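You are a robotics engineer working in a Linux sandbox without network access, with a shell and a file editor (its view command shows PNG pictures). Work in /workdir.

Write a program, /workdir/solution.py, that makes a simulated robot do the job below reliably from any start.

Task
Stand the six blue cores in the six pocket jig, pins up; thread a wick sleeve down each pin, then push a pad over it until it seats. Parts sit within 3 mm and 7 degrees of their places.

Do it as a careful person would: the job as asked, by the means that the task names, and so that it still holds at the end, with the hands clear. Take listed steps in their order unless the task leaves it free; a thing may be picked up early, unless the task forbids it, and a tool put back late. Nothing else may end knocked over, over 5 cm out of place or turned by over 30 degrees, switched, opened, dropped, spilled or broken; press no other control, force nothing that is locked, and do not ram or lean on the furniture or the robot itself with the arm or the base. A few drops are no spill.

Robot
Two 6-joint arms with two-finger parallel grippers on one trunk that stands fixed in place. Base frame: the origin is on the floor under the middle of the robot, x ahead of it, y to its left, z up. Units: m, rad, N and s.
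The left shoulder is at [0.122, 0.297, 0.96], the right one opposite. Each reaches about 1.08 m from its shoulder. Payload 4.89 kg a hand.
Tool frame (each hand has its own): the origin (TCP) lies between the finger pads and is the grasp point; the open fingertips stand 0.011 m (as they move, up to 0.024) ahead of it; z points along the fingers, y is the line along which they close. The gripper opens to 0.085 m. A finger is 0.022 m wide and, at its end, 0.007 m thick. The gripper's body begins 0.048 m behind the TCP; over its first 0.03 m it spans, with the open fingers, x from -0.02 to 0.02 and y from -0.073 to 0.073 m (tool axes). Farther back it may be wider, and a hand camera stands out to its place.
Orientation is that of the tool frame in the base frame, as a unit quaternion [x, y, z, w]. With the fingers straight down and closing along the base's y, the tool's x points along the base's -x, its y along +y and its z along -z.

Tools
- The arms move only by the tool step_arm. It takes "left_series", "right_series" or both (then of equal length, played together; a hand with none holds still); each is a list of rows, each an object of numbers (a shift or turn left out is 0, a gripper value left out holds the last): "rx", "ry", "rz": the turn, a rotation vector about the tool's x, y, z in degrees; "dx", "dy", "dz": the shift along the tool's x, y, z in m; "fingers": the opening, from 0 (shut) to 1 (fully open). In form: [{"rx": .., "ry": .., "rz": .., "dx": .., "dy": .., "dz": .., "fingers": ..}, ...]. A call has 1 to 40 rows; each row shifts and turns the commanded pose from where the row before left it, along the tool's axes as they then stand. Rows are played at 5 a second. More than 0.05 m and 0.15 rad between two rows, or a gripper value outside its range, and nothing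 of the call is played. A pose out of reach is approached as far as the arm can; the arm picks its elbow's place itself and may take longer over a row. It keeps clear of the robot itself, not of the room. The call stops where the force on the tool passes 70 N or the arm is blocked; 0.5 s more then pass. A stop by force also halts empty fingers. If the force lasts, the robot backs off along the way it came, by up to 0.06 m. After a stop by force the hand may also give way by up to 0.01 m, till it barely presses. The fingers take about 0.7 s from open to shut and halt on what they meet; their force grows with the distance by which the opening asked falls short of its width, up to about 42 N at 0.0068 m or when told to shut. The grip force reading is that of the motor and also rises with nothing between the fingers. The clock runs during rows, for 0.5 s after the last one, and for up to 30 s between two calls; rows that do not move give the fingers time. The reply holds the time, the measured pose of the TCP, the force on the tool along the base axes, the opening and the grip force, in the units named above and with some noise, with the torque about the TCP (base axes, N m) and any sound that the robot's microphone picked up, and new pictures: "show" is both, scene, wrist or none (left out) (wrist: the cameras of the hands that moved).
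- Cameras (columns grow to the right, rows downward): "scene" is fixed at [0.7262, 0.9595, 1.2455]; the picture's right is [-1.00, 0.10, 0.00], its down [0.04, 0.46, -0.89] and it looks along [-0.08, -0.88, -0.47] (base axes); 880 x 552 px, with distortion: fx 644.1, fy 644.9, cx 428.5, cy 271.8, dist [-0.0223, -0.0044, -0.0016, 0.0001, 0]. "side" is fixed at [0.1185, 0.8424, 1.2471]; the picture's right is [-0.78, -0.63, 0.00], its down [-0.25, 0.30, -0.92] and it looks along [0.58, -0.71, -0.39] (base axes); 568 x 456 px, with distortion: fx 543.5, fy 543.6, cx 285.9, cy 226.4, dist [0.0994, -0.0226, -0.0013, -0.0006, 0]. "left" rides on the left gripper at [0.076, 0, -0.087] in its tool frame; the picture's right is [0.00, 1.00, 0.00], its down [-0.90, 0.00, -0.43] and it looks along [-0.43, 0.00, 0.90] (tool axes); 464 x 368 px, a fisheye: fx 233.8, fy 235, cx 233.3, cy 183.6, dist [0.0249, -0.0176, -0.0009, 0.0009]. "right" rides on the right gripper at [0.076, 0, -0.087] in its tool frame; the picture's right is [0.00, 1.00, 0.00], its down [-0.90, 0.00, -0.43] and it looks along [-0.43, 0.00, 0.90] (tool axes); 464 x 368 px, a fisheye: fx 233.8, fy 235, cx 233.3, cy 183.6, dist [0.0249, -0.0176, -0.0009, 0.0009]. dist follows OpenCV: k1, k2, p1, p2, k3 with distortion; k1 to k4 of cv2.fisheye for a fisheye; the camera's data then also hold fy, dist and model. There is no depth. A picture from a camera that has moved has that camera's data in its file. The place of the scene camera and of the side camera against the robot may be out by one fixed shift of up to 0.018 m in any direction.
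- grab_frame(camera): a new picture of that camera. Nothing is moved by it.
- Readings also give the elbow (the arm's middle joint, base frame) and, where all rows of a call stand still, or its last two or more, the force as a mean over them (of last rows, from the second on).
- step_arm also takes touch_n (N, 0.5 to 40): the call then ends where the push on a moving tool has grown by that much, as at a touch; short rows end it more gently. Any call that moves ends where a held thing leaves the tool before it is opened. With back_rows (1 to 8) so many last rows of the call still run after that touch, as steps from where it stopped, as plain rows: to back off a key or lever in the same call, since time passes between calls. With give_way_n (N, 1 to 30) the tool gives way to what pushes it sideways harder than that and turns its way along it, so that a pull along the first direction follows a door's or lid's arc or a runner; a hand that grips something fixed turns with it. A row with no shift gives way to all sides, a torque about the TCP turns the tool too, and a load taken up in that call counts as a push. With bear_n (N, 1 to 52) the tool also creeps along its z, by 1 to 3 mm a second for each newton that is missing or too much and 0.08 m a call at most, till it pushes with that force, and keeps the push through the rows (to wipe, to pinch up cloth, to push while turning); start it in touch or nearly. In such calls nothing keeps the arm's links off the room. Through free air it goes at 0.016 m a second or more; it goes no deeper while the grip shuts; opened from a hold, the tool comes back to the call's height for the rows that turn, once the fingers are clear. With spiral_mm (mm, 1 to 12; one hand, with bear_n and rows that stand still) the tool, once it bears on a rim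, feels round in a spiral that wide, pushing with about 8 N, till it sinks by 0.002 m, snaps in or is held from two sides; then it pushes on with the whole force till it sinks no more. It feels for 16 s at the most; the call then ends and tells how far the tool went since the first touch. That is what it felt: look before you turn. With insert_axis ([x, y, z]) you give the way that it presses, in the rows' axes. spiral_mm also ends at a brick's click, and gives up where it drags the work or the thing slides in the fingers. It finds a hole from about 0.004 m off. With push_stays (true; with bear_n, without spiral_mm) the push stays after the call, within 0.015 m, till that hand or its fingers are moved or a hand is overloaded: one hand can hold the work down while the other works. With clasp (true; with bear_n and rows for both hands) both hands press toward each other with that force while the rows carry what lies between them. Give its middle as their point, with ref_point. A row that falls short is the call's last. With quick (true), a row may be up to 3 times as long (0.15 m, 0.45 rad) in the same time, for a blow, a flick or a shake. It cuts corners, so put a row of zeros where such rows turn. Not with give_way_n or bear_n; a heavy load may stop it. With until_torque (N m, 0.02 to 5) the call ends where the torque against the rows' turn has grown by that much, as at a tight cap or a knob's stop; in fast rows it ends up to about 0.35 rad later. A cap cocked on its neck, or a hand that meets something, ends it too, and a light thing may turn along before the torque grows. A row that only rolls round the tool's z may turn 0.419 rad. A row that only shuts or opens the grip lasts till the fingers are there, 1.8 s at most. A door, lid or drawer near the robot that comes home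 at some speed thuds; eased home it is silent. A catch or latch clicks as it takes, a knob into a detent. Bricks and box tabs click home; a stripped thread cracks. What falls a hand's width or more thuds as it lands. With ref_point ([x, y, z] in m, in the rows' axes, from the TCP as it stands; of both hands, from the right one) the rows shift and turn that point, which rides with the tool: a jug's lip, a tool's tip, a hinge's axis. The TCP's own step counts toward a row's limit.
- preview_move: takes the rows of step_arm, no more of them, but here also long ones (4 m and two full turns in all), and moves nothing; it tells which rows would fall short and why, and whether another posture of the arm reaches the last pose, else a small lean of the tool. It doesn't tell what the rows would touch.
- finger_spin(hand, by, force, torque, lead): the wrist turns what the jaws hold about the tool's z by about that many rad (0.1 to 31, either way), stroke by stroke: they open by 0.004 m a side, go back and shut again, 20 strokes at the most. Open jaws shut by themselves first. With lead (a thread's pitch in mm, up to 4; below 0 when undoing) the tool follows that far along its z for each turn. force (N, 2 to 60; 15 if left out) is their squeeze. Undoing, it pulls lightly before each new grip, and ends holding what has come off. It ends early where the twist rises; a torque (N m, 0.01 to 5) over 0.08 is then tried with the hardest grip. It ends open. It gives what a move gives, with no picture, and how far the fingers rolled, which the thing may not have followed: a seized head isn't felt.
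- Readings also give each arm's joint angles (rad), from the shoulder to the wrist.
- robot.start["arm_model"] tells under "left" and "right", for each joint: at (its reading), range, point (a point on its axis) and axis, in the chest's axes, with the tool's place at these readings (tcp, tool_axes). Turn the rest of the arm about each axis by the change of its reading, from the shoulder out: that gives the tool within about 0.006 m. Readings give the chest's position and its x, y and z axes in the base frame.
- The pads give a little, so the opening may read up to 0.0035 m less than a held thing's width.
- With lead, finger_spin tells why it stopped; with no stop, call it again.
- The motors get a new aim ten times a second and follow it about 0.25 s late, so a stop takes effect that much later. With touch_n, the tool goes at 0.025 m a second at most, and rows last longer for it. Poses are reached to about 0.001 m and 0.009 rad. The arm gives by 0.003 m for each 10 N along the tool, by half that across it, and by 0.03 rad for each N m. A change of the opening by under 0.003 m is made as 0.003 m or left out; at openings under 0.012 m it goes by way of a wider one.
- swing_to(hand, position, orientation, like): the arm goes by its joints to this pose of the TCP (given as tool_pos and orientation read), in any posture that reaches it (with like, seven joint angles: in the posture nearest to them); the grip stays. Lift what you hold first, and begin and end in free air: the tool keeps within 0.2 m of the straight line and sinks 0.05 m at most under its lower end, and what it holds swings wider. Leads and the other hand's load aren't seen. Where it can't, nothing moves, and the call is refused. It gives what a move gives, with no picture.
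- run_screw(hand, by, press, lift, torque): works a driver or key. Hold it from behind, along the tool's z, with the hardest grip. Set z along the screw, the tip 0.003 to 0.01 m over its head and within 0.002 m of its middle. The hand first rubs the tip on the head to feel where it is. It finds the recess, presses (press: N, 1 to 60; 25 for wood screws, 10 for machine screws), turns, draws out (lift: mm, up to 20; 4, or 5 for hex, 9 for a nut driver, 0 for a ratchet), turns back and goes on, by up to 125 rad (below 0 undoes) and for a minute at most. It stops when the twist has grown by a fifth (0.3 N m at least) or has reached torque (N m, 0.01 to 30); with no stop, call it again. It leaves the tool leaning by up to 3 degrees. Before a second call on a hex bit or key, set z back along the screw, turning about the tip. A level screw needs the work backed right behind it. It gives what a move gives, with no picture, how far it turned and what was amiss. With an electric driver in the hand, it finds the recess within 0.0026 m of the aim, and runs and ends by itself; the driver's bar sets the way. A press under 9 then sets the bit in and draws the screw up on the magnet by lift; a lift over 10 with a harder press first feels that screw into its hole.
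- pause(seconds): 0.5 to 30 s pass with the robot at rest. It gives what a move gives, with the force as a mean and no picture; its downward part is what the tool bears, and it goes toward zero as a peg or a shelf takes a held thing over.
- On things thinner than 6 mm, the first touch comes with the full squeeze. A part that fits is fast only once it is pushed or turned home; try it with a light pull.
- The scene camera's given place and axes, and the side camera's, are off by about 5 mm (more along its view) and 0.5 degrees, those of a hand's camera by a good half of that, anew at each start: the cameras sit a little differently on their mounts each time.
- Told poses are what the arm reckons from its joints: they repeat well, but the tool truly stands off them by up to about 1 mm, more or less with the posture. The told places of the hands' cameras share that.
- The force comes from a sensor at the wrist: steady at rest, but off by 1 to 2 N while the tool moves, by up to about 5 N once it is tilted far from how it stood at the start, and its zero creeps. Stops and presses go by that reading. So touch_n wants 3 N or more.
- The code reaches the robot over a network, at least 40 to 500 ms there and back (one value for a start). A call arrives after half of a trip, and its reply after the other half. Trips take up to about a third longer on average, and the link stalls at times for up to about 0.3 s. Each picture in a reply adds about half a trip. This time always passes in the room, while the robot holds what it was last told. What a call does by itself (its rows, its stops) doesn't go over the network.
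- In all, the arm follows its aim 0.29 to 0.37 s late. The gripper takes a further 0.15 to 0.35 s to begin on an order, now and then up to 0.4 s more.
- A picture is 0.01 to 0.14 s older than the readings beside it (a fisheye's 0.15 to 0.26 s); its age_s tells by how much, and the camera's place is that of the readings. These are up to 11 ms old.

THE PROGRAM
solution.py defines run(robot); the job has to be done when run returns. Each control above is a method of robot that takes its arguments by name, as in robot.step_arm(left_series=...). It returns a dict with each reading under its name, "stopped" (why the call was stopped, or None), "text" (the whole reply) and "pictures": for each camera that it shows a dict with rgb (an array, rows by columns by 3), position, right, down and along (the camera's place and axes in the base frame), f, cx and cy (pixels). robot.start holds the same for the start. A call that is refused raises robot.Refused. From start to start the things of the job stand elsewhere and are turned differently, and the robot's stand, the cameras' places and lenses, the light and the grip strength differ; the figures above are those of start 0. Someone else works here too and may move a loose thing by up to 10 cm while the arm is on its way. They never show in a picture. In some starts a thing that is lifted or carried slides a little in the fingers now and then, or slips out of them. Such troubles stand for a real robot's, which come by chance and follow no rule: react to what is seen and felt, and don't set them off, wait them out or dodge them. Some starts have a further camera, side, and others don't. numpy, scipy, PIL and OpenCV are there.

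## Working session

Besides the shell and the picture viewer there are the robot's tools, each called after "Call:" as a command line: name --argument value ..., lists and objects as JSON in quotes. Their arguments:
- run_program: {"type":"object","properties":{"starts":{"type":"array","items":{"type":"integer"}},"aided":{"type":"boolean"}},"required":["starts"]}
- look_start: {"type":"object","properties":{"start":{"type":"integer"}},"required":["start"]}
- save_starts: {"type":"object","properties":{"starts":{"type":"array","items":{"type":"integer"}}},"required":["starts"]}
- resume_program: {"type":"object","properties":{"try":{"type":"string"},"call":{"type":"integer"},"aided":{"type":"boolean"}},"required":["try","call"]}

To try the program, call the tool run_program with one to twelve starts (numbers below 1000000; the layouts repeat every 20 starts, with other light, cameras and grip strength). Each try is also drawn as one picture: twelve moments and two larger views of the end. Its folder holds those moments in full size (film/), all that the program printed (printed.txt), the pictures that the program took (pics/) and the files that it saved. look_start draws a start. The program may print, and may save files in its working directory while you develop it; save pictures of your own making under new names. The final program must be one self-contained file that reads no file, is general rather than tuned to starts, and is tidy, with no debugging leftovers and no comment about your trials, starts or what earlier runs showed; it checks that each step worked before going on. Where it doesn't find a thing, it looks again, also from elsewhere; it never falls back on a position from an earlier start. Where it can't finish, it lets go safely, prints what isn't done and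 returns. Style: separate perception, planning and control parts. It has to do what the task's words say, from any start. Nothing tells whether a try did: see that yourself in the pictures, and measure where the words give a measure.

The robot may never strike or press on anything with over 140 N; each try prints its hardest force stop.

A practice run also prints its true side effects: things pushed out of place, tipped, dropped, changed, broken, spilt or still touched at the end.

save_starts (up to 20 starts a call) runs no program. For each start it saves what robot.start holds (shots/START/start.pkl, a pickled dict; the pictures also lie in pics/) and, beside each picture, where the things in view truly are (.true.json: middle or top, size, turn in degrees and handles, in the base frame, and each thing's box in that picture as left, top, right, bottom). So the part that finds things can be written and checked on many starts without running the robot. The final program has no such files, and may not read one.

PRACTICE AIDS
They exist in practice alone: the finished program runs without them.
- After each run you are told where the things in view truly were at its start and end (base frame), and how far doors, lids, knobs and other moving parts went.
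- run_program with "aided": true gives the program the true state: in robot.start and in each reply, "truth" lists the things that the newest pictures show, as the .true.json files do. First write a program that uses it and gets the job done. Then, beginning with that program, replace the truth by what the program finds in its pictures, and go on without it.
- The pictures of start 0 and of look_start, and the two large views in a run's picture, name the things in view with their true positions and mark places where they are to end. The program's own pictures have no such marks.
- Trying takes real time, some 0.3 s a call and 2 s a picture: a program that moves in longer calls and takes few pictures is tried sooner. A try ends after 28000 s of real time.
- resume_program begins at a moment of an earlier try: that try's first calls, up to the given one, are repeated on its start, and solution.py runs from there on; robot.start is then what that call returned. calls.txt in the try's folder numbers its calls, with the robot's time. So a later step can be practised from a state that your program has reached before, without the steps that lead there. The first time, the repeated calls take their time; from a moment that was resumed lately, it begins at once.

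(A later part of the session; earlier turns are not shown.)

Call:
run_program --starts '[116,117,118,119,113,108,101,104,107,110,112,115]' --aided true

```text
start 116: the program ran to its end; ended at 1371 s after 411 calls; force stops 0; side effects: none; picture: runs/020_start116/film.png
truly, at the start (base frame, m): blue core middle [0.798, 0.486, 0.773], turned 107.0 degrees; long wick sleeve middle [0.737, 0.18, 0.776], turned -92.0 degrees; blue core middle [0.811, 0.431, 0.773], turned 103.0 degrees; long wick sleeve middle [0.736, 0.146, 0.776], turned -92.0 degrees; blue core middle [0.823, 0.377, 0.773], turned 97.0 degrees; long wick sleeve middle [0.734, 0.112, 0.776], turned -92.0 degrees; blue core middle [0.89, 0.507, 0.773], turned -78.0 degrees; long wick sleeve middle [0.733, 0.078, 0.776], turned -92.0 degrees; blue core middle [0.903, 0.452, 0.773], turned -83.0 degrees; long wick sleeve middle [0.732, 0.044, 0.776], turned -92.0 degrees; blue core middle [0.916, 0.398, 0.773], turned -75.0 degrees; long wick sleeve middle [0.73, 0.01, 0.776], turned -92.0 degrees; bored pad middle [0.781, -0.121, 0.769], turned -106.0 degrees; bored pad middle [0.663, -0.136, 0.769], turned 89.0 degrees; bored pad middle [0.743, -0.05, 0.769], turned 154.0 degrees; bored pad middle [0.66, 0.035, 0.769], turned 104.0 degrees
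truly, at the end (base frame, m): blue core middle [0.84, 0.184, 0.806], turned 90.0 degrees; long wick sleeve middle [0.84, 0.04, 0.823], turned -97.0 degrees; blue core middle [0.84, 0.136, 0.806], turned 90.0 degrees; long wick sleeve middle [0.84, 0.28, 0.823], turned -95.0 degrees; blue core middle [0.84, 0.04, 0.806], turned 90.0 degrees; long wick sleeve middle [0.84, 0.232, 0.823], turned -113.0 degrees; blue core middle [0.84, 0.28, 0.806], turned 90.0 degrees; long wick sleeve middle [0.84, 0.184, 0.823], turned -91.0 degrees; blue core middle [0.84, 0.232, 0.806], turned 90.0 degrees; long wick sleeve middle [0.84, 0.135, 0.823], turned -73.0 degrees; blue core middle [0.84, 0.087, 0.806], turned 90.0 degrees; long wick sleeve middle [0.84, 0.087, 0.823], turned -96.0 degrees; bored pad middle [0.84, 0.184, 0.822], turned 91.0 degrees; bored pad middle [0.84, 0.087, 0.822], turned -90.0 degrees; bored pad middle [0.84, 0.232, 0.822], turned -90.0 degrees; bored pad middle [0.84, 0.136, 0.822], turned 90.0 degrees
Setback: a pad is not where it was seen.
Setback: a pad has slipped out of the right hand.
All six cores stand in the jig, each with its sleeve and pad.

start 117: the program ran to its end; ended at 1050 s after 313 calls; force stops 0; side effects: none; picture: runs/020_start117/film.png
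truly, at the start (base frame, m): blue core middle [0.682, 0.411, 0.773], turned 87.0 degrees; blue core middle [0.675, 0.356, 0.773], turned 83.0 degrees; long wick sleeve middle [0.566, 0.152, 0.776], turned -97.0 degrees; blue core middle [0.667, 0.3, 0.773], turned 76.0 degrees; long wick sleeve middle [0.562, 0.118, 0.776], turned -97.0 degrees; blue core middle [0.776, 0.399, 0.773], turned -99.0 degrees; long wick sleeve middle [0.558, 0.084, 0.776], turned -97.0 degrees; blue core middle [0.768, 0.343, 0.773], turned -104.0 degrees; long wick sleeve middle [0.553, 0.05, 0.776], turned -97.0 degrees; blue core middle [0.761, 0.288, 0.773], turned -95.0 degrees; long wick sleeve middle [0.549, 0.017, 0.776], turned -97.0 degrees; bored pad middle [0.542, -0.083, 0.769], turned -82.0 degrees; bored pad middle [0.635, -0.295, 0.769], turned 97.0 degrees; bored pad middle [0.568, -0.279, 0.769], turned 13.0 degrees; bored pad middle [0.755, 0.018, 0.769], turned 102.0 degrees; bored pad middle [0.482, -0.037, 0.769], turned -77.0 degrees
truly, at the end (base frame, m): blue core middle [0.69, 0.18, 0.806], turned 90.0 degrees; long wick sleeve middle [0.69, 0.084, 0.823], turned -100.0 degrees; blue core middle [0.69, 0.084, 0.806], turned 90.0 degrees; long wick sleeve middle [0.69, 0.036, 0.823], turned -99.0 degrees; blue core middle [0.69, -0.012, 0.806], turned 90.0 degrees; long wick sleeve middle [0.69, -0.012, 0.823], turned -105.0 degrees; blue core middle [0.69, 0.132, 0.806], turned 90.0 degrees; long wick sleeve middle [0.69, -0.06, 0.823], turned -100.0 degrees; blue core middle [0.69, 0.036, 0.806], turned 90.0 degrees; long wick sleeve middle [0.69, 0.18, 0.823], turned -102.0 degrees; blue core middle [0.69, -0.06, 0.806], turned 90.0 degrees; long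 wick sleeve middle [0.69, 0.132, 0.823], turned -101.0 degrees; bored pad middle [0.69, 0.18, 0.822], turned 89.0 degrees; bored pad middle [0.69, -0.012, 0.822], turned -90.0 degrees; bored pad middle [0.69, -0.06, 0.822], turned 90.0 degrees; bored pad middle [0.69, 0.132, 0.822], turned 92.0 degrees
All six cores stand in the jig, each with its sleeve and pad.

start 118: the program ran to its end; ended at 1222 s after 353 calls; force stops 0; side effects: none; picture: runs/020_start118/film.png
truly, at the start (base frame, m): blue core middle [0.752, 0.429, 0.773], turned 118.0 degrees; blue core middle [0.775, 0.377, 0.773], turned 114.0 degrees; blue core middle [0.797, 0.326, 0.773], turned 107.0 degrees; blue core middle [0.839, 0.467, 0.773], turned -68.0 degrees; blue core middle [0.861, 0.415, 0.773], turned -73.0 degrees; blue core middle [0.884, 0.364, 0.773], turned -64.0 degrees; bored pad middle [0.798, -0.01, 0.773], turned 138.0 degrees; bored pad middle [0.771, -0.116, 0.769], turned -145.0 degrees; bored pad middle [0.728, -0.278, 0.769], turned -4.0 degrees; bored pad middle [0.664, 0.165, 0.769], turned 120.0 degrees; bored pad middle [0.654, -0.015, 0.769], turned 58.0 degrees; bored pad middle [0.769, -0.223, 0.769], turned 6.0 degrees; sample stand middle [0.845, -0.154, 0.806], turned -90.0 degrees; wick holder middle [0.731, 0.05, 0.766], turned -89.0 degrees; belt start key middle [0.94, -0.222, 0.825], slid to -0.0 (shut 0.0, open 0.005); belt stop key middle [0.94, -0.285, 0.825], slid to -0.0 (shut 0.0, open 0.005)
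truly, at the end (base frame, m): blue core middle [0.84, 0.181, 0.806], turned 90.0 degrees; blue core middle [0.84, 0.085, 0.806], turned 90.0 degrees; blue core middle [0.84, -0.011, 0.806], turned 90.0 degrees; blue core middle [0.84, 0.229, 0.806], turned 90.0 degrees; blue core middle [0.84, 0.133, 0.806], turned 90.0 degrees; blue core middle [0.84, 0.038, 0.806], turned 90.0 degrees; bored pad middle [0.84, 0.133, 0.822], turned 88.0 degrees; bored pad middle [0.84, 0.181, 0.822], turned 89.0 degrees; bored pad middle [0.84, 0.038, 0.822], turned -91.0 degrees; bored pad middle [0.84, -0.011, 0.822], turned 92.0 degrees; bored pad middle [0.84, 0.229, 0.822], turned -94.0 degrees; bored pad middle [0.84, 0.085, 0.822], turned 90.0 degrees
truly, parts that move: belt start key slides from 0 (shut) to 5 (open) mm: -0 at the start, -0 to -0 on the way, -0 at the end; belt stop key slides from 0 (shut) to 5 (open) mm: -0 at the start, -0 to -0 on the way, -0 at the end; top right parts cabinet drawer slides from 0 (shut) to 125 (open) mm: 0 at the start, 0 to 0 on the way, 0 at the end; counter zero key slides from 0 (shut) to 5 (open) mm: -0 at the start, -0 to -0 on the way, -0 at the end; middle right parts cabinet drawer slides from 0 (shut) to 125 (open) mm: 0 at the start, 0 to 0 on the way, 0 at the end; top third parts cabinet drawer slides from 0 (shut) to 125 (open) mm: 0 at the start, 0 to 0 on the way, 0 at the end; middle third parts cabinet drawer slides from 0 (shut) to 125 (open) mm: 0 at the start, 0 to 0 on the way, 0 at the end
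Setback: a core is not where it was seen.
All six cores stand in the jig, each with its sleeve and pad.

start 119: the program ran to its end; ended at 2826 s after 710 calls; force stops 0; side effects: none; picture: runs/020_start119/film.png
truly, at the start (base frame, m): blue core middle [0.7, 0.405, 0.773], turned 95.0 degrees; blue core middle [0.701, 0.349, 0.773], turned 91.0 degrees; blue core middle [0.702, 0.293, 0.773], turned 85.0 degrees; blue core middle [0.795, 0.406, 0.773], turned -90.0 degrees; blue core middle [0.796, 0.35, 0.773], turned -95.0 degrees; blue core middle [0.797, 0.295, 0.773], turned -87.0 degrees; bored pad middle [0.618, -0.076, 0.769], turned -92.0 degrees; bored pad middle [0.689, -0.234, 0.769], turned 160.0 degrees; bored pad middle [0.723, -0.144, 0.769], turned 9.0 degrees; bored pad middle [0.892, 0.106, 0.769], turned -86.0 degrees; bored pad middle [0.632, -0.28, 0.769], turned 163.0 degrees; bored pad middle [0.761, -0.335, 0.769], turned 39.0 degrees; wick holder middle [0.701, 0.046, 0.766], turned -88.0 degrees; shallow core tray middle [0.748, 0.35, 0.767], turned -89.0 degrees; sample stand middle [0.795, -0.204, 0.806], turned -90.0 degrees; belt start key middle [0.89, -0.272, 0.825], slid to -0.0 (shut 0.0, open 0.005)
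truly, at the end (base frame, m): blue core middle [0.637, 0.195, 0.797], turned -76.0 degrees; long wick sleeve middle [0.79, 0.037, 0.823], turned 176.0 degrees; blue core middle [0.79, 0.084, 0.806], turned 90.0 degrees; long wick sleeve middle [0.791, -0.012, 0.823], turned -76.0 degrees; blue core middle [0.79, -0.012, 0.806], turned 90.0 degrees; blue core middle [0.79, 0.132, 0.806], turned 90.0 degrees; blue core middle [0.79, 0.036, 0.806], turned 90.0 degrees; long wick sleeve middle [0.79, 0.084, 0.823], turned -87.0 degrees; blue core middle [0.79, -0.06, 0.806], turned 90.0 degrees; bored pad middle [0.79, 0.132, 0.822], turned 90.0 degrees; bored pad middle [0.79, 0.036, 0.822], turned 89.0 degrees; bored pad middle [0.79, 0.084, 0.822], turned 90.0 degrees; bored pad middle [0.626, 0.189, 0.769], turned 93.0 degrees; bored pad middle [0.79, -0.012, 0.822], turned 89.0 degrees; bored pad middle [0.79, -0.06, 0.822], turned -88.0 degrees
truly, parts that move: belt start key slides from 0 (shut) to 5 (open) mm: -0 at the start, -0 to -0 on the way, -0 at the end; middle right parts cabinet drawer slides from 0 (shut) to 125 (open) mm: 0 at the start, 0 to 0 on the way, 0 at the end; belt stop key slides from 0 (shut) to 5 (open) mm: -0 at the start, -0 to -0 on the way, -0 at the end; counter zero key slides from 0 (shut) to 5 (open) mm: -0 at the start, -0 to -0 on the way, -0 at the end; emergency stop slides from 0 (shut) to 9 (open) mm: -0 at the start, -0 to -0 on the way, -0 at the end; top left parts cabinet drawer slides from 0 (shut) to 125 (open) mm: 0 at the start, 0 to 0 on the way, 0 at the end; middle left parts cabinet drawer slides from 0 (shut) to 125 (open) mm: 0 at the start, 0 to 0 on the way, 0 at the end; top second parts cabinet drawer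 slides from 0 (shut) to 125 (open) mm: 0 at the start, 0 to 0 on the way, 0 at the end
Setback: a pad has slipped out of the left hand.
Setback: a pad has slipped out of the left hand.
Setback: a core seems to have moved.
Setback: a core is not where it was seen.
Setback: the core met something on its way down.
Setback: a core has slipped out of the left hand.
Setback: a core is not where it was seen.
Setback: no core is within reach.
Setback: a core is not where it was seen.
Setback: a core is not where it was seen.
Setback: no core is within reach.
Setback: a core is not where it was seen.
Setback: a sleeve has slipped out of the left hand.
Setback: a sleeve has slipped out of the left hand.
Setback: a core is not where it was seen.
Setback: a core is not where it was seen.
Setback: no core is within reach.
Setback: a core is not where it was seen.
Setback: a core is not where it was seen.
Setback: a core is not where it was seen.
Setback: a core is not where it was seen.
Setback: a core is not where it was seen.
Setback: a core is not where it was seen.
Setback: a core is not where it was seen.
Setback: a core is not where it was seen.
Setback: a core is not where it was seen.
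Setback: a core is not where it was seen.
Setback: a core is not where it was seen.
Not done: pocket 6 has no core, no sleeve, no pad.

start 113: the program ran to its end; ended at 1148 s after 348 calls; force stops 0; side effects: none; picture: runs/020_start113/film.png
truly, at the start (base frame, m): blue core middle [0.739, 0.418, 0.773], turned 83.0 degrees; long wick sleeve middle [0.77, 0.159, 0.776], turned -99.0 degrees; blue core middle [0.727, 0.364, 0.773], turned 79.0 degrees; long wick sleeve middle [0.764, 0.125, 0.776], turned -99.0 degrees; blue core middle [0.716, 0.309, 0.773], turned 72.0 degrees; long wick sleeve middle [0.759, 0.092, 0.776], turned -99.0 degrees; blue core middle [0.831, 0.4, 0.773], turned -103.0 degrees; long wick sleeve middle [0.754, 0.058, 0.776], turned -99.0 degrees; blue core middle [0.82, 0.345, 0.773], turned -108.0 degrees; long wick sleeve middle [0.749, 0.024, 0.776], turned -99.0 degrees; blue core middle [0.809, 0.29, 0.773], turned -99.0 degrees; long wick sleeve middle [0.744, -0.009, 0.776], turned -99.0 degrees; bored pad middle [0.927, 0.091, 0.769], turned 178.0 degrees; bored pad middle [0.746, -0.096, 0.769], turned 40.0 degrees; bored pad middle [0.751, -0.165, 0.769], turned -124.0 degrees; bored pad middle [0.687, -0.099, 0.769], turned -96.0 degrees
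truly, at the end (base frame, m): blue core middle [0.84, 0.18, 0.806], turned 90.0 degrees; long wick sleeve middle [0.84, 0.083, 0.823], turned -102.0 degrees; blue core middle [0.84, 0.083, 0.806], turned 90.0 degrees; long wick sleeve middle [0.84, 0.035, 0.823], turned -108.0 degrees; blue core middle [0.84, -0.012, 0.806], turned 90.0 degrees; long wick sleeve middle [0.84, -0.012, 0.823], turned -105.0 degrees; blue core middle [0.84, 0.131, 0.806], turned 90.0 degrees; long wick sleeve middle [0.84, 0.18, 0.823], turned -103.0 degrees; blue core middle [0.84, 0.035, 0.806], turned 90.0 degrees; long wick sleeve middle [0.84, 0.131, 0.823], turned -104.0 degrees; blue core middle [0.84, -0.06, 0.806], turned 90.0 degrees; long wick sleeve middle [0.84, -0.06, 0.823], turned -79.0 degrees; bored pad middle [0.84, -0.06, 0.822], turned -90.0 degrees; bored pad middle [0.84, 0.18, 0.822], turned -90.0 degrees; bored pad middle [0.84, 0.083, 0.822], turned 89.0 degrees; bored pad middle [0.84, 0.131, 0.822], turned -90.0 degrees
Setback: a pad has slipped out of the right hand.
All six cores stand in the jig, each with its sleeve and pad.

start 108: the program ran to its end; ended at 1069 s after 343 calls; force stops 0; side effects: none; picture: runs/020_start108/film.png
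truly, at the start (base frame, m): blue core middle [0.663, 0.424, 0.773], turned 94.0 degrees; long wick sleeve middle [0.603, 0.11, 0.776], turned -93.0 degrees; blue core middle [0.663, 0.368, 0.773], turned 90.0 degrees; long wick sleeve middle [0.601, 0.076, 0.776], turned -93.0 degrees; blue core middle [0.662, 0.312, 0.773], turned 83.0 degrees; long wick sleeve middle [0.599, 0.042, 0.776], turned -93.0 degrees; blue core middle [0.758, 0.423, 0.773], turned -92.0 degrees; long wick sleeve middle [0.597, 0.008, 0.776], turned -93.0 degrees; blue core middle [0.757, 0.367, 0.773], turned -97.0 degrees; long wick sleeve middle [0.595, -0.026, 0.776], turned -93.0 degrees; blue core middle [0.757, 0.311, 0.773], turned -88.0 degrees; long wick sleeve middle [0.593, -0.06, 0.776], turned -93.0 degrees; bored pad middle [0.615, -0.164, 0.769], turned -167.0 degrees; bored pad middle [0.613, -0.293, 0.769], turned -6.0 degrees; bored pad middle [0.533, 0.092, 0.769], turned 163.0 degrees; bored pad middle [0.726, -0.119, 0.769], turned 16.0 degrees
truly, at the end (base frame, m): blue core middle [0.69, 0.132, 0.806], turned 90.0 degrees; long wick sleeve middle [0.69, -0.013, 0.823], turned -98.0 degrees; blue core middle [0.69, 0.036, 0.806], turned 89.0 degrees; blue core middle [0.69, -0.061, 0.806], turned 90.0 degrees; long wick sleeve middle [0.69, 0.179, 0.823], turned -97.0 degrees; blue core middle [0.69, 0.18, 0.806], turned 90.0 degrees; blue core middle [0.69, 0.084, 0.806], turned 90.0 degrees; long wick sleeve middle [0.691, 0.084, 0.823], turned -99.0 degrees; blue core middle [0.69, -0.013, 0.806], turned 90.0 degrees; long wick sleeve middle [0.69, 0.036, 0.823], turned -100.0 degrees; bored pad middle [0.69, 0.18, 0.822], turned 89.0 degrees; bored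 pad middle [0.69, -0.013, 0.822], turned 90.0 degrees; bored pad middle [0.69, -0.061, 0.822], turned 89.0 degrees; bored pad middle [0.69, 0.084, 0.822], turned 89.0 degrees; bored pad middle [0.69, 0.036, 0.822], turned 90.0 degrees; bored pad middle [0.69, 0.132, 0.822], turned -93.0 degrees
All six cores stand in the jig, each with its sleeve and pad.

start 101: the program ran to its end; ended at 1328 s after 371 calls; force stops 0; side effects: none; picture: runs/020_start101/film.png
truly, at the start (base frame, m): blue core middle [0.764, 0.386, 0.773], turned 111.0 degrees; blue core middle [0.78, 0.333, 0.773], turned 107.0 degrees; blue core middle [0.796, 0.279, 0.773], turned 100.0 degrees; blue core middle [0.855, 0.413, 0.773], turned -75.0 degrees; blue core middle [0.871, 0.36, 0.773], turned -80.0 degrees; long wick sleeve middle [0.685, -0.008, 0.776], turned -90.0 degrees; blue core middle [0.887, 0.306, 0.773], turned -71.0 degrees; long wick sleeve middle [0.685, -0.042, 0.776], turned -90.0 degrees; bored pad middle [0.714, -0.144, 0.769], turned 16.0 degrees; bored pad middle [0.778, -0.292, 0.769], turned 38.0 degrees; bored pad middle [0.705, -0.396, 0.769], turned 12.0 degrees; bored pad middle [0.807, -0.134, 0.769], turned 33.0 degrees; bored pad middle [0.627, -0.228, 0.769], turned -150.0 degrees; bored pad middle [0.626, -0.024, 0.769], turned 51.0 degrees; shallow core tray middle [0.825, 0.346, 0.767], turned -73.0 degrees; wick holder middle [0.685, 0.043, 0.766], turned -90.0 degrees
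truly, at the end (base frame, m): blue core middle [0.79, 0.131, 0.806], turned 90.0 degrees; long wick sleeve middle [0.79, 0.036, 0.823], turned -96.0 degrees; blue core middle [0.79, 0.036, 0.806], turned 90.0 degrees; long wick sleeve middle [0.79, -0.013, 0.823], turned -93.0 degrees; blue core middle [0.79, -0.06, 0.806], turned 90.0 degrees; long wick sleeve middle [0.79, -0.06, 0.823], turned -91.0 degrees; blue core middle [0.79, 0.18, 0.806], turned 90.0 degrees; long wick sleeve middle [0.79, 0.18, 0.823], turned -95.0 degrees; blue core middle [0.79, 0.084, 0.806], turned 90.0 degrees; long wick sleeve middle [0.79, 0.083, 0.823], turned -90.0 degrees; blue core middle [0.79, -0.012, 0.806], turned 90.0 degrees; bored pad middle [0.79, 0.131, 0.822], turned -89.0 degrees; bored pad middle [0.79, -0.012, 0.822], turned 90.0 degrees; bored pad middle [0.79, -0.06, 0.822], turned 93.0 degrees; bored pad middle [0.79, 0.084, 0.822], turned 91.0 degrees; bored pad middle [0.79, 0.036, 0.822], turned -90.0 degrees
truly, parts that move: middle second parts cabinet drawer slides from 0 (shut) to 125 (open) mm: 0 at the start, 0 to 0 on the way, 0 at the end; middle left parts cabinet drawer slides from 0 (shut) to 125 (open) mm: 0 at the start, 0 to 0 on the way, 0 at the end; bottom left parts cabinet drawer slides from 0 (shut) to 125 (open) mm: 0 at the start, 0 to 0 on the way, 0 at the end
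Setback: a pad has slipped out of the right hand.
All six cores stand in the jig, each with its sleeve and pad.

start 104: the program ran to its end; ended at 1193 s after 305 calls; force stops 0; side effects: none; picture: runs/020_start104/film.png
truly, at the start (base frame, m): blue core middle [0.712, 0.428, 0.773], turned 84.0 degrees; long wick sleeve middle [0.694, 0.148, 0.776], turned -92.0 degrees; blue core middle [0.701, 0.372, 0.773], turned 80.0 degrees; long wick sleeve middle [0.693, 0.114, 0.776], turned -92.0 degrees; blue core middle [0.691, 0.317, 0.773], turned 73.0 degrees; long wick sleeve middle [0.692, 0.08, 0.776], turned -92.0 degrees; blue core middle [0.805, 0.41, 0.773], turned -102.0 degrees; long wick sleeve middle [0.691, 0.046, 0.776], turned -92.0 degrees; blue core middle [0.794, 0.355, 0.773], turned -107.0 degrees; long wick sleeve middle [0.689, 0.012, 0.776], turned -92.0 degrees; blue core middle [0.784, 0.3, 0.773], turned -98.0 degrees; long wick sleeve middle [0.688, -0.022, 0.776], turned -92.0 degrees; bored pad middle [0.688, -0.225, 0.769], turned 35.0 degrees; bored pad middle [0.654, -0.102, 0.769], turned -148.0 degrees; bored pad middle [0.628, 0.005, 0.769], turned 117.0 degrees; bored pad middle [0.625, 0.096, 0.769], turned 22.0 degrees
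truly, at the end (base frame, m): blue core middle [0.79, 0.18, 0.806], turned 90.0 degrees; long wick sleeve middle [0.79, 0.036, 0.823], turned -100.0 degrees; blue core middle [0.79, 0.084, 0.806], turned 90.0 degrees; long wick sleeve middle [0.79, -0.012, 0.823], turned -95.0 degrees; blue core middle [0.79, -0.012, 0.806], turned 90.0 degrees; blue core middle [0.79, 0.132, 0.806], turned 90.0 degrees; long wick sleeve middle [0.79, 0.18, 0.823], turned -72.0 degrees; blue core middle [0.79, 0.036, 0.806], turned 90.0 degrees; long wick sleeve middle [0.79, 0.084, 0.823], turned -94.0 degrees; blue core middle [0.79, -0.06, 0.806], turned 90.0 degrees; long wick sleeve middle [0.79, 0.132, 0.823], turned -96.0 degrees; bored pad middle [0.79, 0.084, 0.822], turned 88.0 degrees; bored pad middle [0.79, 0.132, 0.822], turned 89.0 degrees; bored pad middle [0.79, 0.18, 0.822], turned -91.0 degrees; bored pad middle [0.79, -0.06, 0.822], turned -90.0 degrees; bored pad middle [0.79, -0.012, 0.822], turned 91.0 degrees
truly, parts that move: middle left parts cabinet drawer slides from 0 (shut) to 125 (open) mm: 0 at the start, 0 to 0 on the way, 0 at the end
All six cores stand in the jig, each with its sleeve and pad.

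start 107: the program ran to its end; ended at 1264 s after 340 calls; force stops 0; side effects: none; picture: runs/020_start107/film.png
truly, at the start (base frame, m): blue core middle [0.743, 0.377, 0.773], turned 112.0 degrees; blue core middle [0.76, 0.323, 0.773], turned 108.0 degrees; blue core middle [0.777, 0.27, 0.773], turned 101.0 degrees; blue core middle [0.834, 0.405, 0.773], turned -74.0 degrees; blue core middle [0.85, 0.351, 0.773], turned -79.0 degrees; blue core middle [0.867, 0.298, 0.773], turned -71.0 degrees; bored pad middle [0.794, 0.031, 0.772], turned 80.0 degrees; bored pad middle [0.776, -0.188, 0.769], turned -3.0 degrees; bored pad middle [0.805, -0.361, 0.769], turned -66.0 degrees; bored pad middle [0.667, 0.034, 0.769], turned 68.0 degrees; bored pad middle [0.771, -0.078, 0.769], turned -171.0 degrees; bored pad middle [0.674, -0.268, 0.769], turned -78.0 degrees; wick holder middle [0.725, 0.06, 0.766], turned -90.0 degrees; shallow core tray middle [0.805, 0.337, 0.767], turned -73.0 degrees; sample stand middle [0.845, -0.204, 0.806], turned -90.0 degrees
truly, at the end (base frame, m): blue core middle [0.84, 0.131, 0.806], turned 90.0 degrees; long wick sleeve middle [0.84, 0.083, 0.823], turned -89.0 degrees; blue core middle [0.84, 0.035, 0.806], turned 90.0 degrees; long wick sleeve middle [0.84, 0.035, 0.823], turned -89.0 degrees; blue core middle [0.84, -0.06, 0.806], turned 90.0 degrees; long wick sleeve middle [0.84, -0.012, 0.823], turned -87.0 degrees; blue core middle [0.84, 0.179, 0.806], turned 90.0 degrees; blue core middle [0.84, 0.083, 0.806], turned 90.0 degrees; blue core middle [0.84, -0.012, 0.806], turned 90.0 degrees; bored pad middle [0.84, 0.179, 0.822], turned -90.0 degrees; bored pad middle [0.84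, 0.083, 0.822], turned -89.0 degrees; bored pad middle [0.84, -0.012, 0.822], turned 90.0 degrees; bored pad middle [0.84, -0.06, 0.822], turned -89.0 degrees; bored pad middle [0.84, 0.131, 0.822], turned -89.0 degrees; bored pad middle [0.84, 0.035, 0.822], turned 90.0 degrees
truly, parts that move: middle second parts cabinet drawer slides from 0 (shut) to 125 (open) mm: 0 at the start, 0 to 0 on the way, 0 at the end; middle left parts cabinet drawer slides from 0 (shut) to 125 (open) mm: 0 at the start, 0 to 0 on the way, 0 at the end; bottom left parts cabinet drawer slides from 0 (shut) to 125 (open) mm: 0 at the start, 0 to 0 on the way, 0 at the end; belt stop key slides from 0 (shut) to 5 (open) mm: -0 at the start, -0 to -0 on the way, -0 at the end; counter zero key slides from 0 (shut) to 5 (open) mm: -0 at the start, -0 to -0 on the way, -0 at the end
Setback: a core seems to have moved.
Setback: a core is not where it was seen.
All six cores stand in the jig, each with its sleeve and pad.

start 110: the program ran to its end; ended at 1236 s after 379 calls; force stops 0; side effects: none; picture: runs/020_start110/film.png
truly, at the start (base frame, m): blue core middle [0.775, 0.401, 0.773], turned 103.0 degrees; long wick sleeve middle [0.675, 0.145, 0.776], turned -90.0 degrees; blue core middle [0.783, 0.345, 0.773], turned 99.0 degrees; long wick sleeve middle [0.675, 0.111, 0.776], turned -90.0 degrees; blue core middle [0.792, 0.29, 0.773], turned 93.0 degrees; long wick sleeve middle [0.675, 0.077, 0.776], turned -90.0 degrees; blue core middle [0.868, 0.415, 0.773], turned -82.0 degrees; long wick sleeve middle [0.675, 0.043, 0.776], turned -90.0 degrees; blue core middle [0.877, 0.36, 0.773], turned -87.0 degrees; long wick sleeve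 middle [0.675, 0.009, 0.776], turned -90.0 degrees; blue core middle [0.885, 0.305, 0.773], turned -79.0 degrees; long wick sleeve middle [0.675, -0.025, 0.776], turned -90.0 degrees; bored pad middle [0.674, -0.159, 0.769], turned 97.0 degrees; bored pad middle [0.731, 0.064, 0.769], turned -25.0 degrees; bored pad middle [0.678, -0.297, 0.769], turned -89.0 degrees; bored pad middle [0.617, 0.012, 0.769], turned 22.0 degrees
truly, at the end (base frame, m): blue core middle [0.79, 0.132, 0.806], turned 91.0 degrees; long wick sleeve middle [0.79, 0.036, 0.823], turned -91.0 degrees; blue core middle [0.79, 0.036, 0.806], turned 90.0 degrees; long wick sleeve middle [0.79, -0.012, 0.823], turned -94.0 degrees; blue core middle [0.79, -0.012, 0.806], turned 90.0 degrees; long wick sleeve middle [0.79, -0.06, 0.823], turned -99.0 degrees; blue core middle [0.79, 0.18, 0.806], turned 90.0 degrees; long wick sleeve middle [0.79, 0.18, 0.823], turned -87.0 degrees; blue core middle [0.79, 0.084, 0.806], turned 89.0 degrees; long wick sleeve middle [0.79, 0.132, 0.823], turned 58.0 degrees; blue core middle [0.79, -0.06, 0.806], turned 90.0 degrees; long wick sleeve middle [0.79, 0.084, 0.823], turned -86.0 degrees; bored pad middle [0.79, 0.084, 0.822], turned -91.0 degrees; bored pad middle [0.79, -0.06, 0.822], turned 90.0 degrees; bored pad middle [0.79, 0.036, 0.822], turned 90.0 degrees; bored pad middle [0.79, 0.18, 0.822], turned -92.0 degrees
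Setback: a sleeve has slipped out of the right hand.
All six cores stand in the jig, each with its sleeve and pad.

start 112: the program ran to its end; ended at 1055 s after 328 calls; force stops 0; side effects: none; picture: runs/020_start112/film.png
truly, at the start (base frame, m): blue core middle [0.627, 0.436, 0.773], turned 100.0 degrees; long wick sleeve middle [0.61, 0.235, 0.776], turned -83.0 degrees; blue core middle [0.633, 0.38, 0.773], turned 96.0 degrees; long wick sleeve middle [0.614, 0.201, 0.776], turned -83.0 degrees; blue core middle [0.638, 0.324, 0.773], turned 89.0 degrees; long wick sleeve middle [0.619, 0.167, 0.776], turned -83.0 degrees; blue core middle [0.721, 0.445, 0.773], turned -86.0 degrees; long wick sleeve middle [0.623, 0.134, 0.776], turned -83.0 degrees; blue core middle [0.727, 0.389, 0.773], turned -91.0 degrees; long wick sleeve middle [0.627, 0.1, 0.776], turned -83.0 degrees; blue core middle [0.732, 0.334, 0.773], turned -82.0 degrees; long wick sleeve middle [0.632, 0.066, 0.776], turned -83.0 degrees; bored pad middle [0.659, -0.182, 0.769], turned 3.0 degrees; bored pad middle [0.577, 0.008, 0.769], turned -123.0 degrees; bored pad middle [0.623, -0.063, 0.769], turned 70.0 degrees; bored pad middle [0.812, 0.118, 0.769], turned -121.0 degrees
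truly, at the end (base frame, m): blue core middle [0.74, 0.229, 0.806], turned 90.0 degrees; long wick sleeve middle [0.74, 0.134, 0.823], turned -82.0 degrees; blue core middle [0.74, 0.134, 0.806], turned 90.0 degrees; long wick sleeve middle [0.74, 0.086, 0.823], turned -77.0 degrees; blue core middle [0.74, 0.038, 0.806], turned 90.0 degrees; long wick sleeve middle [0.74, 0.038, 0.823], turned -82.0 degrees; blue core middle [0.74, 0.182, 0.806], turned 90.0 degrees; long wick sleeve middle [0.74, -0.011, 0.823], turned -81.0 degrees; blue core middle [0.74, 0.086, 0.806], turned 90.0 degrees; long wick sleeve middle [0.741, 0.229, 0.823], turned -145.0 degrees; blue core middle [0.74, -0.01, 0.806], turned 90.0 degrees; long wick sleeve middle [0.74, 0.181, 0.823], turned -85.0 degrees; bored pad middle [0.74, 0.086, 0.822], turned -89.0 degrees; bored pad middle [0.74, 0.182, 0.822], turned -90.0 degrees; bored pad middle [0.74, 0.134, 0.822], turned -89.0 degrees; bored pad middle [0.74, 0.229, 0.822], turned -91.0 degrees
All six cores stand in the jig, each with its sleeve and pad.

start 115: the program ran to its end; ended at 1184 s after 324 calls; force stops 0; side effects: none; picture: runs/020_start115/film.png
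truly, at the start (base frame, m): blue core middle [0.656, 0.481, 0.773], turned 102.0 degrees; long wick sleeve middle [0.685, 0.249, 0.776], turned -78.0 degrees; blue core middle [0.663, 0.426, 0.773], turned 98.0 degrees; long wick sleeve middle [0.691, 0.216, 0.776], turned -78.0 degrees; blue core middle [0.671, 0.37, 0.773], turned 91.0 degrees; long wick sleeve middle [0.698, 0.183, 0.776], turned -78.0 degrees; blue core middle [0.75, 0.493, 0.773], turned -84.0 degrees; long wick sleeve middle [0.705, 0.149, 0.776], turned -78.0 degrees; blue core middle [0.757, 0.438, 0.773], turned -89.0 degrees; long wick sleeve middle [0.712, 0.116, 0.776], turned -78.0 degrees; blue core middle [0.764, 0.382, 0.773], turned -80.0 degrees; long wick sleeve middle [0.718, 0.083, 0.776], turned -78.0 degrees; bored pad middle [0.678, -0.033, 0.769], turned 74.0 degrees; bored pad middle [0.664, -0.15, 0.769], turned 118.0 degrees; bored pad middle [0.635, -0.243, 0.769], turned 121.0 degrees; bored pad middle [0.615, 0.254, 0.769], turned -163.0 degrees
truly, at the end (base frame, m): blue core middle [0.79, 0.28, 0.806], turned 90.0 degrees; blue core middle [0.79, 0.184, 0.806], turned 90.0 degrees; blue core middle [0.79, 0.088, 0.806], turned 90.0 degrees; blue core middle [0.79, 0.232, 0.806], turned 91.0 degrees; blue core middle [0.79, 0.136, 0.806], turned 90.0 degrees; blue core middle [0.79, 0.04, 0.806], turned 90.0 degrees; bored pad middle [0.79, 0.28, 0.822], turned -90.0 degrees; bored pad middle [0.79, 0.232, 0.822], turned -90.0 degrees; bored pad middle [0.79, 0.088, 0.822], turned 92.0 degrees; bored pad middle [0.79, 0.04, 0.822], turned -89.0 degrees; bored pad middle [0.79, 0.184, 0.822], turned 89.0 degrees; bored pad middle [0.79, 0.136, 0.822],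 turned 89.0 degrees; shallow core tray middle [0.71, 0.432, 0.767], turned -82.0 degrees
Setback: a core did not go into pocket 3.
All six cores stand in the jig, each with its sleeve and pad.
```

```bash
cd /workdir; grep -n -E "transfer|SETBACK|held|laid|confirm|inspect core True" runs/020_start119/trace.txt | cut -c1-230 | head -120
```

```text
38:89.7 #21 transfer pad left None [  45.35 -103.11    8.73] tool z [ 0. -0. -1.] x [ 0.06 -1.    0.  ] 30.0 40.0 [0. 0. 0.]
39:98.3 #22   confirm 0.71 [-0.26  1.56  0.85] T:[-0.7 -1.5 -1.1] yaw -86/94 tilt 90/90
42:107.2 #26   held [ 0.07  0.16 13.5  -7.  ] [ 0.01 -0.11 13.5 ] 28.3 T:[ -1.2  -1.5 -27.9] yaw -86/94 tilt 90/90
44:108.8 #27 SETBACK a pad has slipped out of the left hand
84:165.2 #41 transfer pad left None [  45.51 -104.03    8.73] tool z [ 0. -0. -1.] x [ 0.07 -1.    0.  ] 30.0 40.0 [0. 0. 0.]
85:173.9 #42   confirm 0.74 [-0.42  1.74  0.92] T:[-1.4 -1.8 -1.2] yaw -86/94 tilt 90/90
89:184.0 #48   held [ 0.45  0.39  1.4  14.  ] [ 0.86 -0.01  0.38] 28.8 T:[ 0.1 -1.3 -0.7] yaw -85/94 tilt 90/90
90:191.1 #50   held [  0.08   0.08  -4.23 -14.  ] [-2.01 -0.07 -1.44] 26.9 T:[  7.    0.6 -41.7] yaw 93/-90 tilt 90/90
92:192.1 #51 SETBACK a pad has slipped out of the left hand
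130:247.3 #64 transfer pad right None [-203.99   67.41    8.73] tool z [ 0.  0. -1.] x [-0.16  0.99  0.  ] 32.0 42.0 [0. 0. 0.]
131:251.8 #65   confirm 0.71 [-0.39  0.87 -0.49] T:[ 0.5 -1.   0.3] yaw 9/9 tilt 90/90
134:259.6 #69   held [0.56 0.55 0.53 0.  ] [-0.16  0.05  0.45] 30.5 T:[ 0.7 -0.6 -0.8] yaw 9/9 tilt 90/90
135:267.9 #70   held [0.41 0.58 2.74 0.  ] [-0.19  0.04  2.74] 30.5 T:[-0.2 -0.3  0. ] yaw -90/-90 tilt 90/90
136:271.5 #71   laid 0.35
137:291.7 #77   inspect core True 3 0.46 T:[-0.5  0.2 -0.6] yaw -87/-87 tilt 86/86 [0.46 0.45 3.01 1.25]
138:291.7 #77 transfer core left 0 [234.45  -8.08  13.08] tool z [ 0.66  0.03 -0.75] x [-0.75 -0.04 -0.66] 28.0 35.0 [0. 0. 0.]
139:298.5 #78   confirm 0.47 [0.59 0.23 0.84] T:[-1.2  0.1 -1.4] yaw -87/-87 tilt 86/86
141:312.1 #82   held [0.48 0.5  0.79 0.  ] [ 0.11 -0.18 -0.04] 27.6 T:[-0.3 -0.4  0.4] yaw 91/90 tilt 1/1
146:348.3 #93   inspect core True 3 0.44 T:[-0.4 -0.7 -1.8] yaw 85/85 tilt 86/85 [0.38 0.44 2.14 1.26]
147:348.3 #93 transfer core left 1 [233.53  87.05  14.34] tool z [-0.64  0.08 -0.76] x [-0.76  0.06  0.64] 28.0 35.0 [0. 0. 0.]
148:370.5 #94   confirm 0.58 [-0.64 -0.04 -0.04] T:[ 0.2 -0.5 -1.8] yaw 85/84 tilt 86/85
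150:383.7 #98   held [ 0.37  0.37 -0.49  0.  ] [-0.32 -0.03 -0.12] 27.6 T:[ 0.6  0.1 -0.9] yaw 90/90 tilt 1/0
154:401.5 #105   inspect core True 3 0.46 T:[-0.2 -0.4 -0.6] yaw -95/-95 tilt 86/86 [0.46 0.46 4.95 1.09]
155:401.5 #105 transfer core left 2 [290.1   -6.86  13.08] tool z [ 0.65 -0.06 -0.75] x [ 0.75 -0.07  0.66] 28.0 38.0 [0. 0. 0.]
156:412.5 #106   confirm 0.63 [0.29 1.38 0.02] T:[-0.5 -1.8 -0.6] yaw -95/-95 tilt 86/86
158:426.3 #110   held [ 0.37  0.37 -0.56  0.  ] [-0.43  0.19 -0.12] 27.6 T:[-0.4  0.3 -0.7] yaw 90/90 tilt 1/0
163:455.8 #121   inspect core True 3 0.42 T:[-0.7 -0.6 -0.6] yaw 91/91 tilt 86/86 [0.42 0.43 1.95 0.41]
164:455.8 #121 transfer core left 3 [289.47  87.63  13.08] tool z [-0.66 -0.01 -0.75] x [-0.75 -0.01  0.66] 28.0 38.0 [0. 0. 0.]
165:463.2 #122   confirm 0.6 [-1.4  -0.22 -0.05] T:[ 0.7 -0.3 -0.5] yaw 91/91 tilt 86/86
167:476.1 #126   held [0.3  0.32 0.35 0.  ] [-0.    0.07  0.23] 27.6 T:[ 3.5 -0.3 -1.6] yaw 90/90 tilt 2/0
170:481.3 #128   held [0.3  0.3  0.09 0.  ] [-0.14 -0.03  0.15] 27.6 T:[ 2.6 -0.2 -1.4] yaw 90/90 tilt 1/0
173:486.6 #130   held [0.32 0.32 0.18 0.  ] [-0.16  0.2   0.2 ] 27.6 T:[ 2.6 -0.2 -1.2] yaw 90/90 tilt 2/0
178:517.2 #141   inspect core True 3 0.46 T:[-0.   0.2 -3.1] yaw 95/-82 tilt 86/87 [  0.4    0.46 160.37   2.53]
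179:546.6 #144   inspect core True 3 0.34 T:[-0.5 -2.6 -0.6] yaw -90/-87 tilt 86/86 [0.34 0.35 1.31 1.  ]
180:546.6 #144 transfer core left 4 [348.25  -6.2   13.08] tool z [ 0.66  0.04 -0.75] x [-0.75 -0.04 -0.66] 28.0 33.0 [0. 0. 0.]
181:567.4 #145   confirm 0.45 [ 0.49 -4.22  0.69] T:[-0.9 -0.6 -1.3] yaw -90/-90 tilt 86/86
183:581.4 #149   held [0.43 0.44 0.87 0.  ] [0.09 0.21 0.1 ] 27.6 T:[-0.1 -0.6  0.9] yaw 91/90 tilt 1/1
188:605.9 #157 transfer core left None [344.69  89.26  15.61] tool z [-0.2  -0.02 -0.98] x [-0.97 -0.11  0.2 ] 2.4 12.4 [0. 0. 0.]
189:609.3 #158   confirm 0.55 [-0.41 -1.07 -0.09] T:[ 0.4  0.8 -3. ] yaw 95/-82 tilt 86/87
191:623.4 #162   held [0.4  0.42 1.62 0.  ] [ 0.01 -0.11  0.62] 1.9 T:[-1.6  0.3 -3. ] yaw -91/90 tilt 84/86
192:627.5 #163   laid 0.69
193:651.7 #169   inspect core True 3 0.54 T:[ 0.8  0.5 -0.6] yaw -88/-89 tilt 86/86 [ 0.54  0.52  5.06 -0.8 ]
194:651.7 #169 transfer core right 5 [151.4   90.4    9.08] tool z [ 0.66  0.02 -0.75] x [0.75 0.02 0.66] 28.0 38.0 [0. 0. 0.]
195:664.3 #171   confirm 0.23 [ 2.5   2.24 -0.18] T:[-48.7  12.   -0.4] yaw -89/-90 tilt 86/86
196:664.3 #171 SETBACK a core seems to have moved
197:676.7 #174   inspect core True 3 0.0 T:[ 34.9 -75.8  36.4] yaw 90/79 tilt 0/86 [  0.15   0.18 178.58   9.54]
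198:676.7 #174 SETBACK a core is not where it was seen
225:741.2 #187   inspect core True 3 0.46 T:[-0.8  0.2 -0.6] yaw -89/-89 tilt 86/86 [0.46 0.47 1.17 1.25]
226:741.2 #187 transfer core left None [166.74 135.81   9.08] tool z [-0.07 -0.   -1.  ] x [-1.   -0.02  0.07] 2.4 12.4 [0. 0. 0.]
227:746.9 #188   confirm 0.56 [-0.13 -0.02 -0.07] T:[-0.7  0.4 -0.5] yaw -89/-89 tilt 86/86
229:755.5 #192   held [0.47 0.42 0.88 0.  ] [ 0.02 -0.07  0.02] 3.1 T:[-1.3 -0.6 -0.1] yaw -90/-90 tilt 86/86
230:758.6 #193   laid 18.02
231:761.0 #194   held [0.35 0.33 1.4  0.  ] [-0.04 -0.02 -0.01] 3.1 T:[-0.9 -0.5 -0.9] yaw -89/-89 tilt 87/86
232:765.0 #195   laid -0.19
233:768.3 #197 SETBACK the core met something on its way down
234:778.8 #200   inspect core True 3 0.45 T:[-0.4  0.1 -0.6] yaw -88/-89 tilt 86/86 [0.45 0.46 1.89 1.19]
235:778.8 #200 transfer core left None [166.81 136.16   9.08] tool z [ 0.19  0.   -0.98] x [-0.98 -0.02 -0.19] 2.4 12.4 [0. 0. 0.]
236:784.7 #201   confirm 0.59 [0.2  0.35 0.17] T:[-0.7  0.  -0.7] yaw -88/-88 tilt 86/86
238:793.2 #205   held [0.22 0.38 1.52 0.  ] [0.03 0.05 0.01] 1.9 T:[-0.6 -0.3 -1.9] yaw -90/-90 tilt 84/86
239:796.2 #206   laid 19.47
240:798.6 #207 SETBACK a core has slipped out of the left hand
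268:850.4 #221   inspect core True 3 0.15 T:[ 3.5 11.8 27.4] yaw -76/-36 tilt 31/86 [ 0.15  0.19 34.09 12.64]
269:850.4 #221 SETBACK a core is not where it was seen
296:902.6 #231 SETBACK no core is within reach
324:943.8 #241   inspect core True 3 0.16 T:[-20.9  -3.   -1.1] yaw -76/-83 tilt 31/0 [  0.16   0.18 160.08 -21.03]
325:943.8 #241 SETBACK a core is not where it was seen
352:1012.7 #255   inspect core True 3 0.0 T:[-14.7  20.   20.6] yaw -76/-82 tilt 31/86 [ 0.16  0.18 33.78  0.22]
353:1012.7 #255 SETBACK a core is not where it was seen
378:1063.7 #265 SETBACK no core is within reach
403:1103.9 #275   inspect core True 3 0.16 T:[-20.1  -6.5  -1.1] yaw -76/98 tilt 31/0 [  0.16   0.18 179.79  -1.01]
404:1103.9 #275 SETBACK a core is not where it was seen
434:1173.7 #289 transfer sleeve left 0 [ 3.28 89.21 16.  ] tool z [ 0.  0. -1.] x [-1.  0.  0.] 6.0 16.0 [0. 0. 0.]
435:1180.7 #290   confirm 0.51 [-0.42 -0.05 -0.2 ] T:[-0.3 -0.4 -0.3] yaw -88/92 tilt 0/0
437:1191.0 #294   held [ 0.45  0.49 -0.8   0.  ] [-0.24 -0.   -0.17] 5.5 T:[-0.8 -0.5 -0.4] yaw -88/90 tilt 1/0
442:1201.3 #298 transfer sleeve left 4 [-30.46  88.07  16.  ] tool z [ 0.  0. -1.] x [-1. -0.  0.] 6.0 16.0 [0. 0. 0.]
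443:1205.5 #299   confirm 0.5 [-0.07 -0.29 -0.03] T:[ 0.2 -0.4 -0.5] yaw -88/92 tilt 0/0
445:1214.6 #303   held [ 0.32  0.37 -0.29  0.  ] [-0.07  0.   -0.03] 5.5 T:[-0.8 -0.4 -0. ] yaw -87/90 tilt 1/0
450:1224.3 #307 transfer sleeve left 1 [37.23 90.7  16.  ] tool z [ 0.  0. -1.] x [-1.  0.  0.] 6.0 16.0 [0. 0. 0.]
451:1228.5 #308   confirm 0.59 [ 0.3  -0.11  0.15] T:[-0.4 -0.2 -0.7] yaw -88/92 tilt 0/0
453:1237.6 #312   held [ 0.33  0.3  -0.53  0.  ] [-0.01 -0.05 -0.01] 5.5 T:[-0.2 -0.4  0.1] yaw -87/90 tilt 0/0
460:1267.1 #320 transfer sleeve right 3 [-65.02  87.98  16.  ] tool z [ 0.  0. -1.] x [-1.  0.  0.] 6.0 16.0 [0. 0. 0.]
461:1272.2 #321   confirm 0.58 [-0.69  0.07 -0.36] T:[ 1.6 -0.2 -0.1] yaw -88/92 tilt 0/0
463:1281.4 #325   held [ 0.26  0.39 -1.34  0.  ] [-0.2   0.06 -0.14] 5.5 T:[ 1.6 -0.5  0. ] yaw -88/90 tilt 1/0
467:1286.3 #327   held [ 0.28  0.41 -1.46  0.  ] [-0.17  0.05 -0.12] 5.5 T:[ 1.6  0.3 -0.1] yaw -88/90 tilt 0/0
473:1314.9 #335 transfer sleeve left 2 [71.41 91.89 16.  ] tool z [ 0.  0. -1.] x [-1.  0.  0.] 6.0 16.0 [0. 0. 0.]
474:1319.3 #336   confirm 0.57 [ 0.26 -0.33  0.13] T:[-0.2 -0.2 -0.6] yaw -88/92 tilt 0/0
476:1327.0 #340 SETBACK a sleeve has slipped out of the left hand
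526:1383.5 #354 transfer sleeve left 2 [77.54 99.54 14.88] tool z [ 0.54 -0.46 -0.71] x [ 0.54 -0.46  0.71] 6.0 11.0 [0. 0. 0.]
527:1391.3 #355   confirm 0.63 [ 0.76  1.29 -0.02] T:[-1.  -1.9 -0.4] yaw -129/50 tilt 89/90
529:1398.1 #358 SETBACK a sleeve has slipped out of the left hand
567:1452.5 #372 transfer sleeve left 2 [78.93 98.52 14.88] tool z [ 0.56 -0.43 -0.71] x [ 0.56 -0.43  0.71] 6.0 11.0 [0. 0. 0.]
568:1460.2 #373   confirm 0.76 [1.04 1.31 0.01] T:[-1.2 -1.3 -0.4] yaw -128/52 tilt 90/90
570:1473.5 #377   held [0.33 0.36 0.75 0.  ] [-0.01 -0.    0.01] 5.5 T:[-0.5 -0.7 -1.1] yaw 152/90 tilt 1/0
576:1500.0 #385 transfer pad right 4 [-135.47  172.52    8.73] tool z [ 0.71 -0.03 -0.71] x [-0.71  0.03 -0.71] 32.0 42.0 [0. 0. 0.]
577:1506.8 #386   confirm 0.54 [ 0.04 -0.32  0.11] T:[ 0.3 -0.3 -0.4] yaw -92/88 tilt 90/90
580:1514.6 #390   held [0.59 0.55 2.87 0.  ] [1.44 0.   0.94] 30.7 T:[ 0.5 -0.1 -1.2] yaw -92/-92 tilt 90/90
581:1521.5 #391   held [0.18 0.49 4.09 0.  ] [0.31 0.02 4.09] 30.5 T:[0.7 0.2 2. ] yaw 89/90 tilt 1/1
584:1524.7 #393   held [ 0.51  0.51 -0.04  0.  ] [ 0.09  0.05 -0.06] 30.5 T:[-0.  -0.   1.8] yaw 89/90 tilt 0/0
595:1597.4 #416 transfer pad right 3 [-209.68   90.34    8.73] tool z [ 0.71  0.01 -0.71] x [-0.71 -0.01 -0.71] 32.0 42.0 [0. 0. 0.]
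596:1604.3 #417   confirm 0.48 [ 0.12 -0.21  0.24] T:[ 0.9 -0.1 -0.5] yaw -90/90 tilt 90/90
599:1612.3 #421   held [0.54 0.55 0.33 0.  ] [ 0.1  -0.34  0.13] 28.3 T:[ 0.9  0.3 -0.5] yaw -90/-90 tilt 90/91
600:1620.1 #422   held [0.3  0.4  1.65 0.  ] [ 0.21 -0.36  0.24] 28.8 T:[ 2.1 -0.5 -2.4] yaw 90/90 tilt 2/0
603:1623.8 #424   held [0.32 0.44 1.64 0.  ] [ 0.25 -0.43  0.23] 28.8 T:[ 2.  -0.6 -2.4] yaw 90/90 tilt 2/0
614:1680.8 #445 transfer pad right 2 [-293.16  101.8     8.73] tool z [-0.24 -0.66 -0.71] x [ 0.24  0.66 -0.71] 32.0 42.0 [0. 0. 0.]
615:1686.5 #446   confirm 0.55 [-0.16  0.1  -0.08] T:[ 0.6 -1.1 -0.2] yaw 160/160 tilt 90/90
618:1694.5 #450   held [0.46 0.47 0.47 0.  ] [ 0.21 -0.09  0.08] 28.8 T:[ 0.3 -0.1 -0.4] yaw 161/161 tilt 90/91
619:1706.5 #452   held [ 0.48  0.5  -0.44  0.  ] [-0.21  0.34 -0.13] 28.8 T:[ 0.8 -0.1 -3.5] yaw 89/90 tilt 0/0
622:1710.3 #454   held [ 0.48  0.49 -0.51  0.  ] [-0.31  0.12 -0.08] 29.3 T:[ 1.6  0.1 -7.4] yaw 90/90 tilt 1/0
629:1747.1 #466 transfer pad right 1 [-339.92  158.68    8.73] tool z [-0.21 -0.67 -0.71] x [ 0.21  0.67 -0.71] 32.0 42.0 [0. 0. 0.]
630:1752.6 #467   confirm 0.55 [-0.25  0.1  -0.04] T:[ 0.5 -0.2 -0.2] yaw 163/163 tilt 90/90
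633:1760.4 #471   held [ 0.48  0.52 -1.43  0.  ] [-0.4  -0.12 -0.46] 30.0 T:[ 0.5 -0.3 -0.5] yaw 164/163 tilt 90/90
634:1771.8 #473   held [ 0.59  0.59 -0.05  0.  ] [ 0.07  0.06 -0.07] 30.0 T:[ 0.7 -0.4  0.1] yaw 88/90 tilt 1/0
637:1775.5 #475   held [ 0.61  0.61 -0.05  0.  ] [ 0.08 -0.04 -0.1 ] 30.0 T:[ 0.7  0.  -0.2] yaw 88/90 tilt 1/0
644:1813.4 #487 transfer pad right 0 [-394.7    30.11    8.73] tool z [ 0.45 -0.55 -0.71] x [-0.45  0.55 -0.71] 32.0 42.0 [0. 0. 0.]
645:1818.8 #488   confirm 0.55 [-0.12 -0.02 -0.12] T:[ 29.6 322.5  52.9] yaw 89/39 tilt 0/90
648:1826.7 #492   held [ 0.52  0.55 -0.49  0.  ] [-0.19  0.07 -0.21] 30.5 T:[ 29.9 322.2  12. ] yaw 89/-141 tilt 0/91
649:1835.5 #493   held [0.65 0.64 0.23 0.  ] [ 0.35 -0.11 -0.07] 30.5 T:[  0.   46.9 -51.4] yaw 89/90 tilt 0/0
652:1839.0 #495   held [ 0.67  0.67 -0.15  0.  ] [ 0.16 -0.01 -0.19] 30.5 T:[ -0.4  47.4 -33.7] yaw 89/90 tilt 0/0
673:1906.8 #518   inspect core True 3 0.15 T:[-20.1  -6.8  -1.1] yaw -76/101 tilt 31/0 [ 0.15  0.18  5.54 -1.11]
674:1906.8 #518 SETBACK a core is not where it was seen
```

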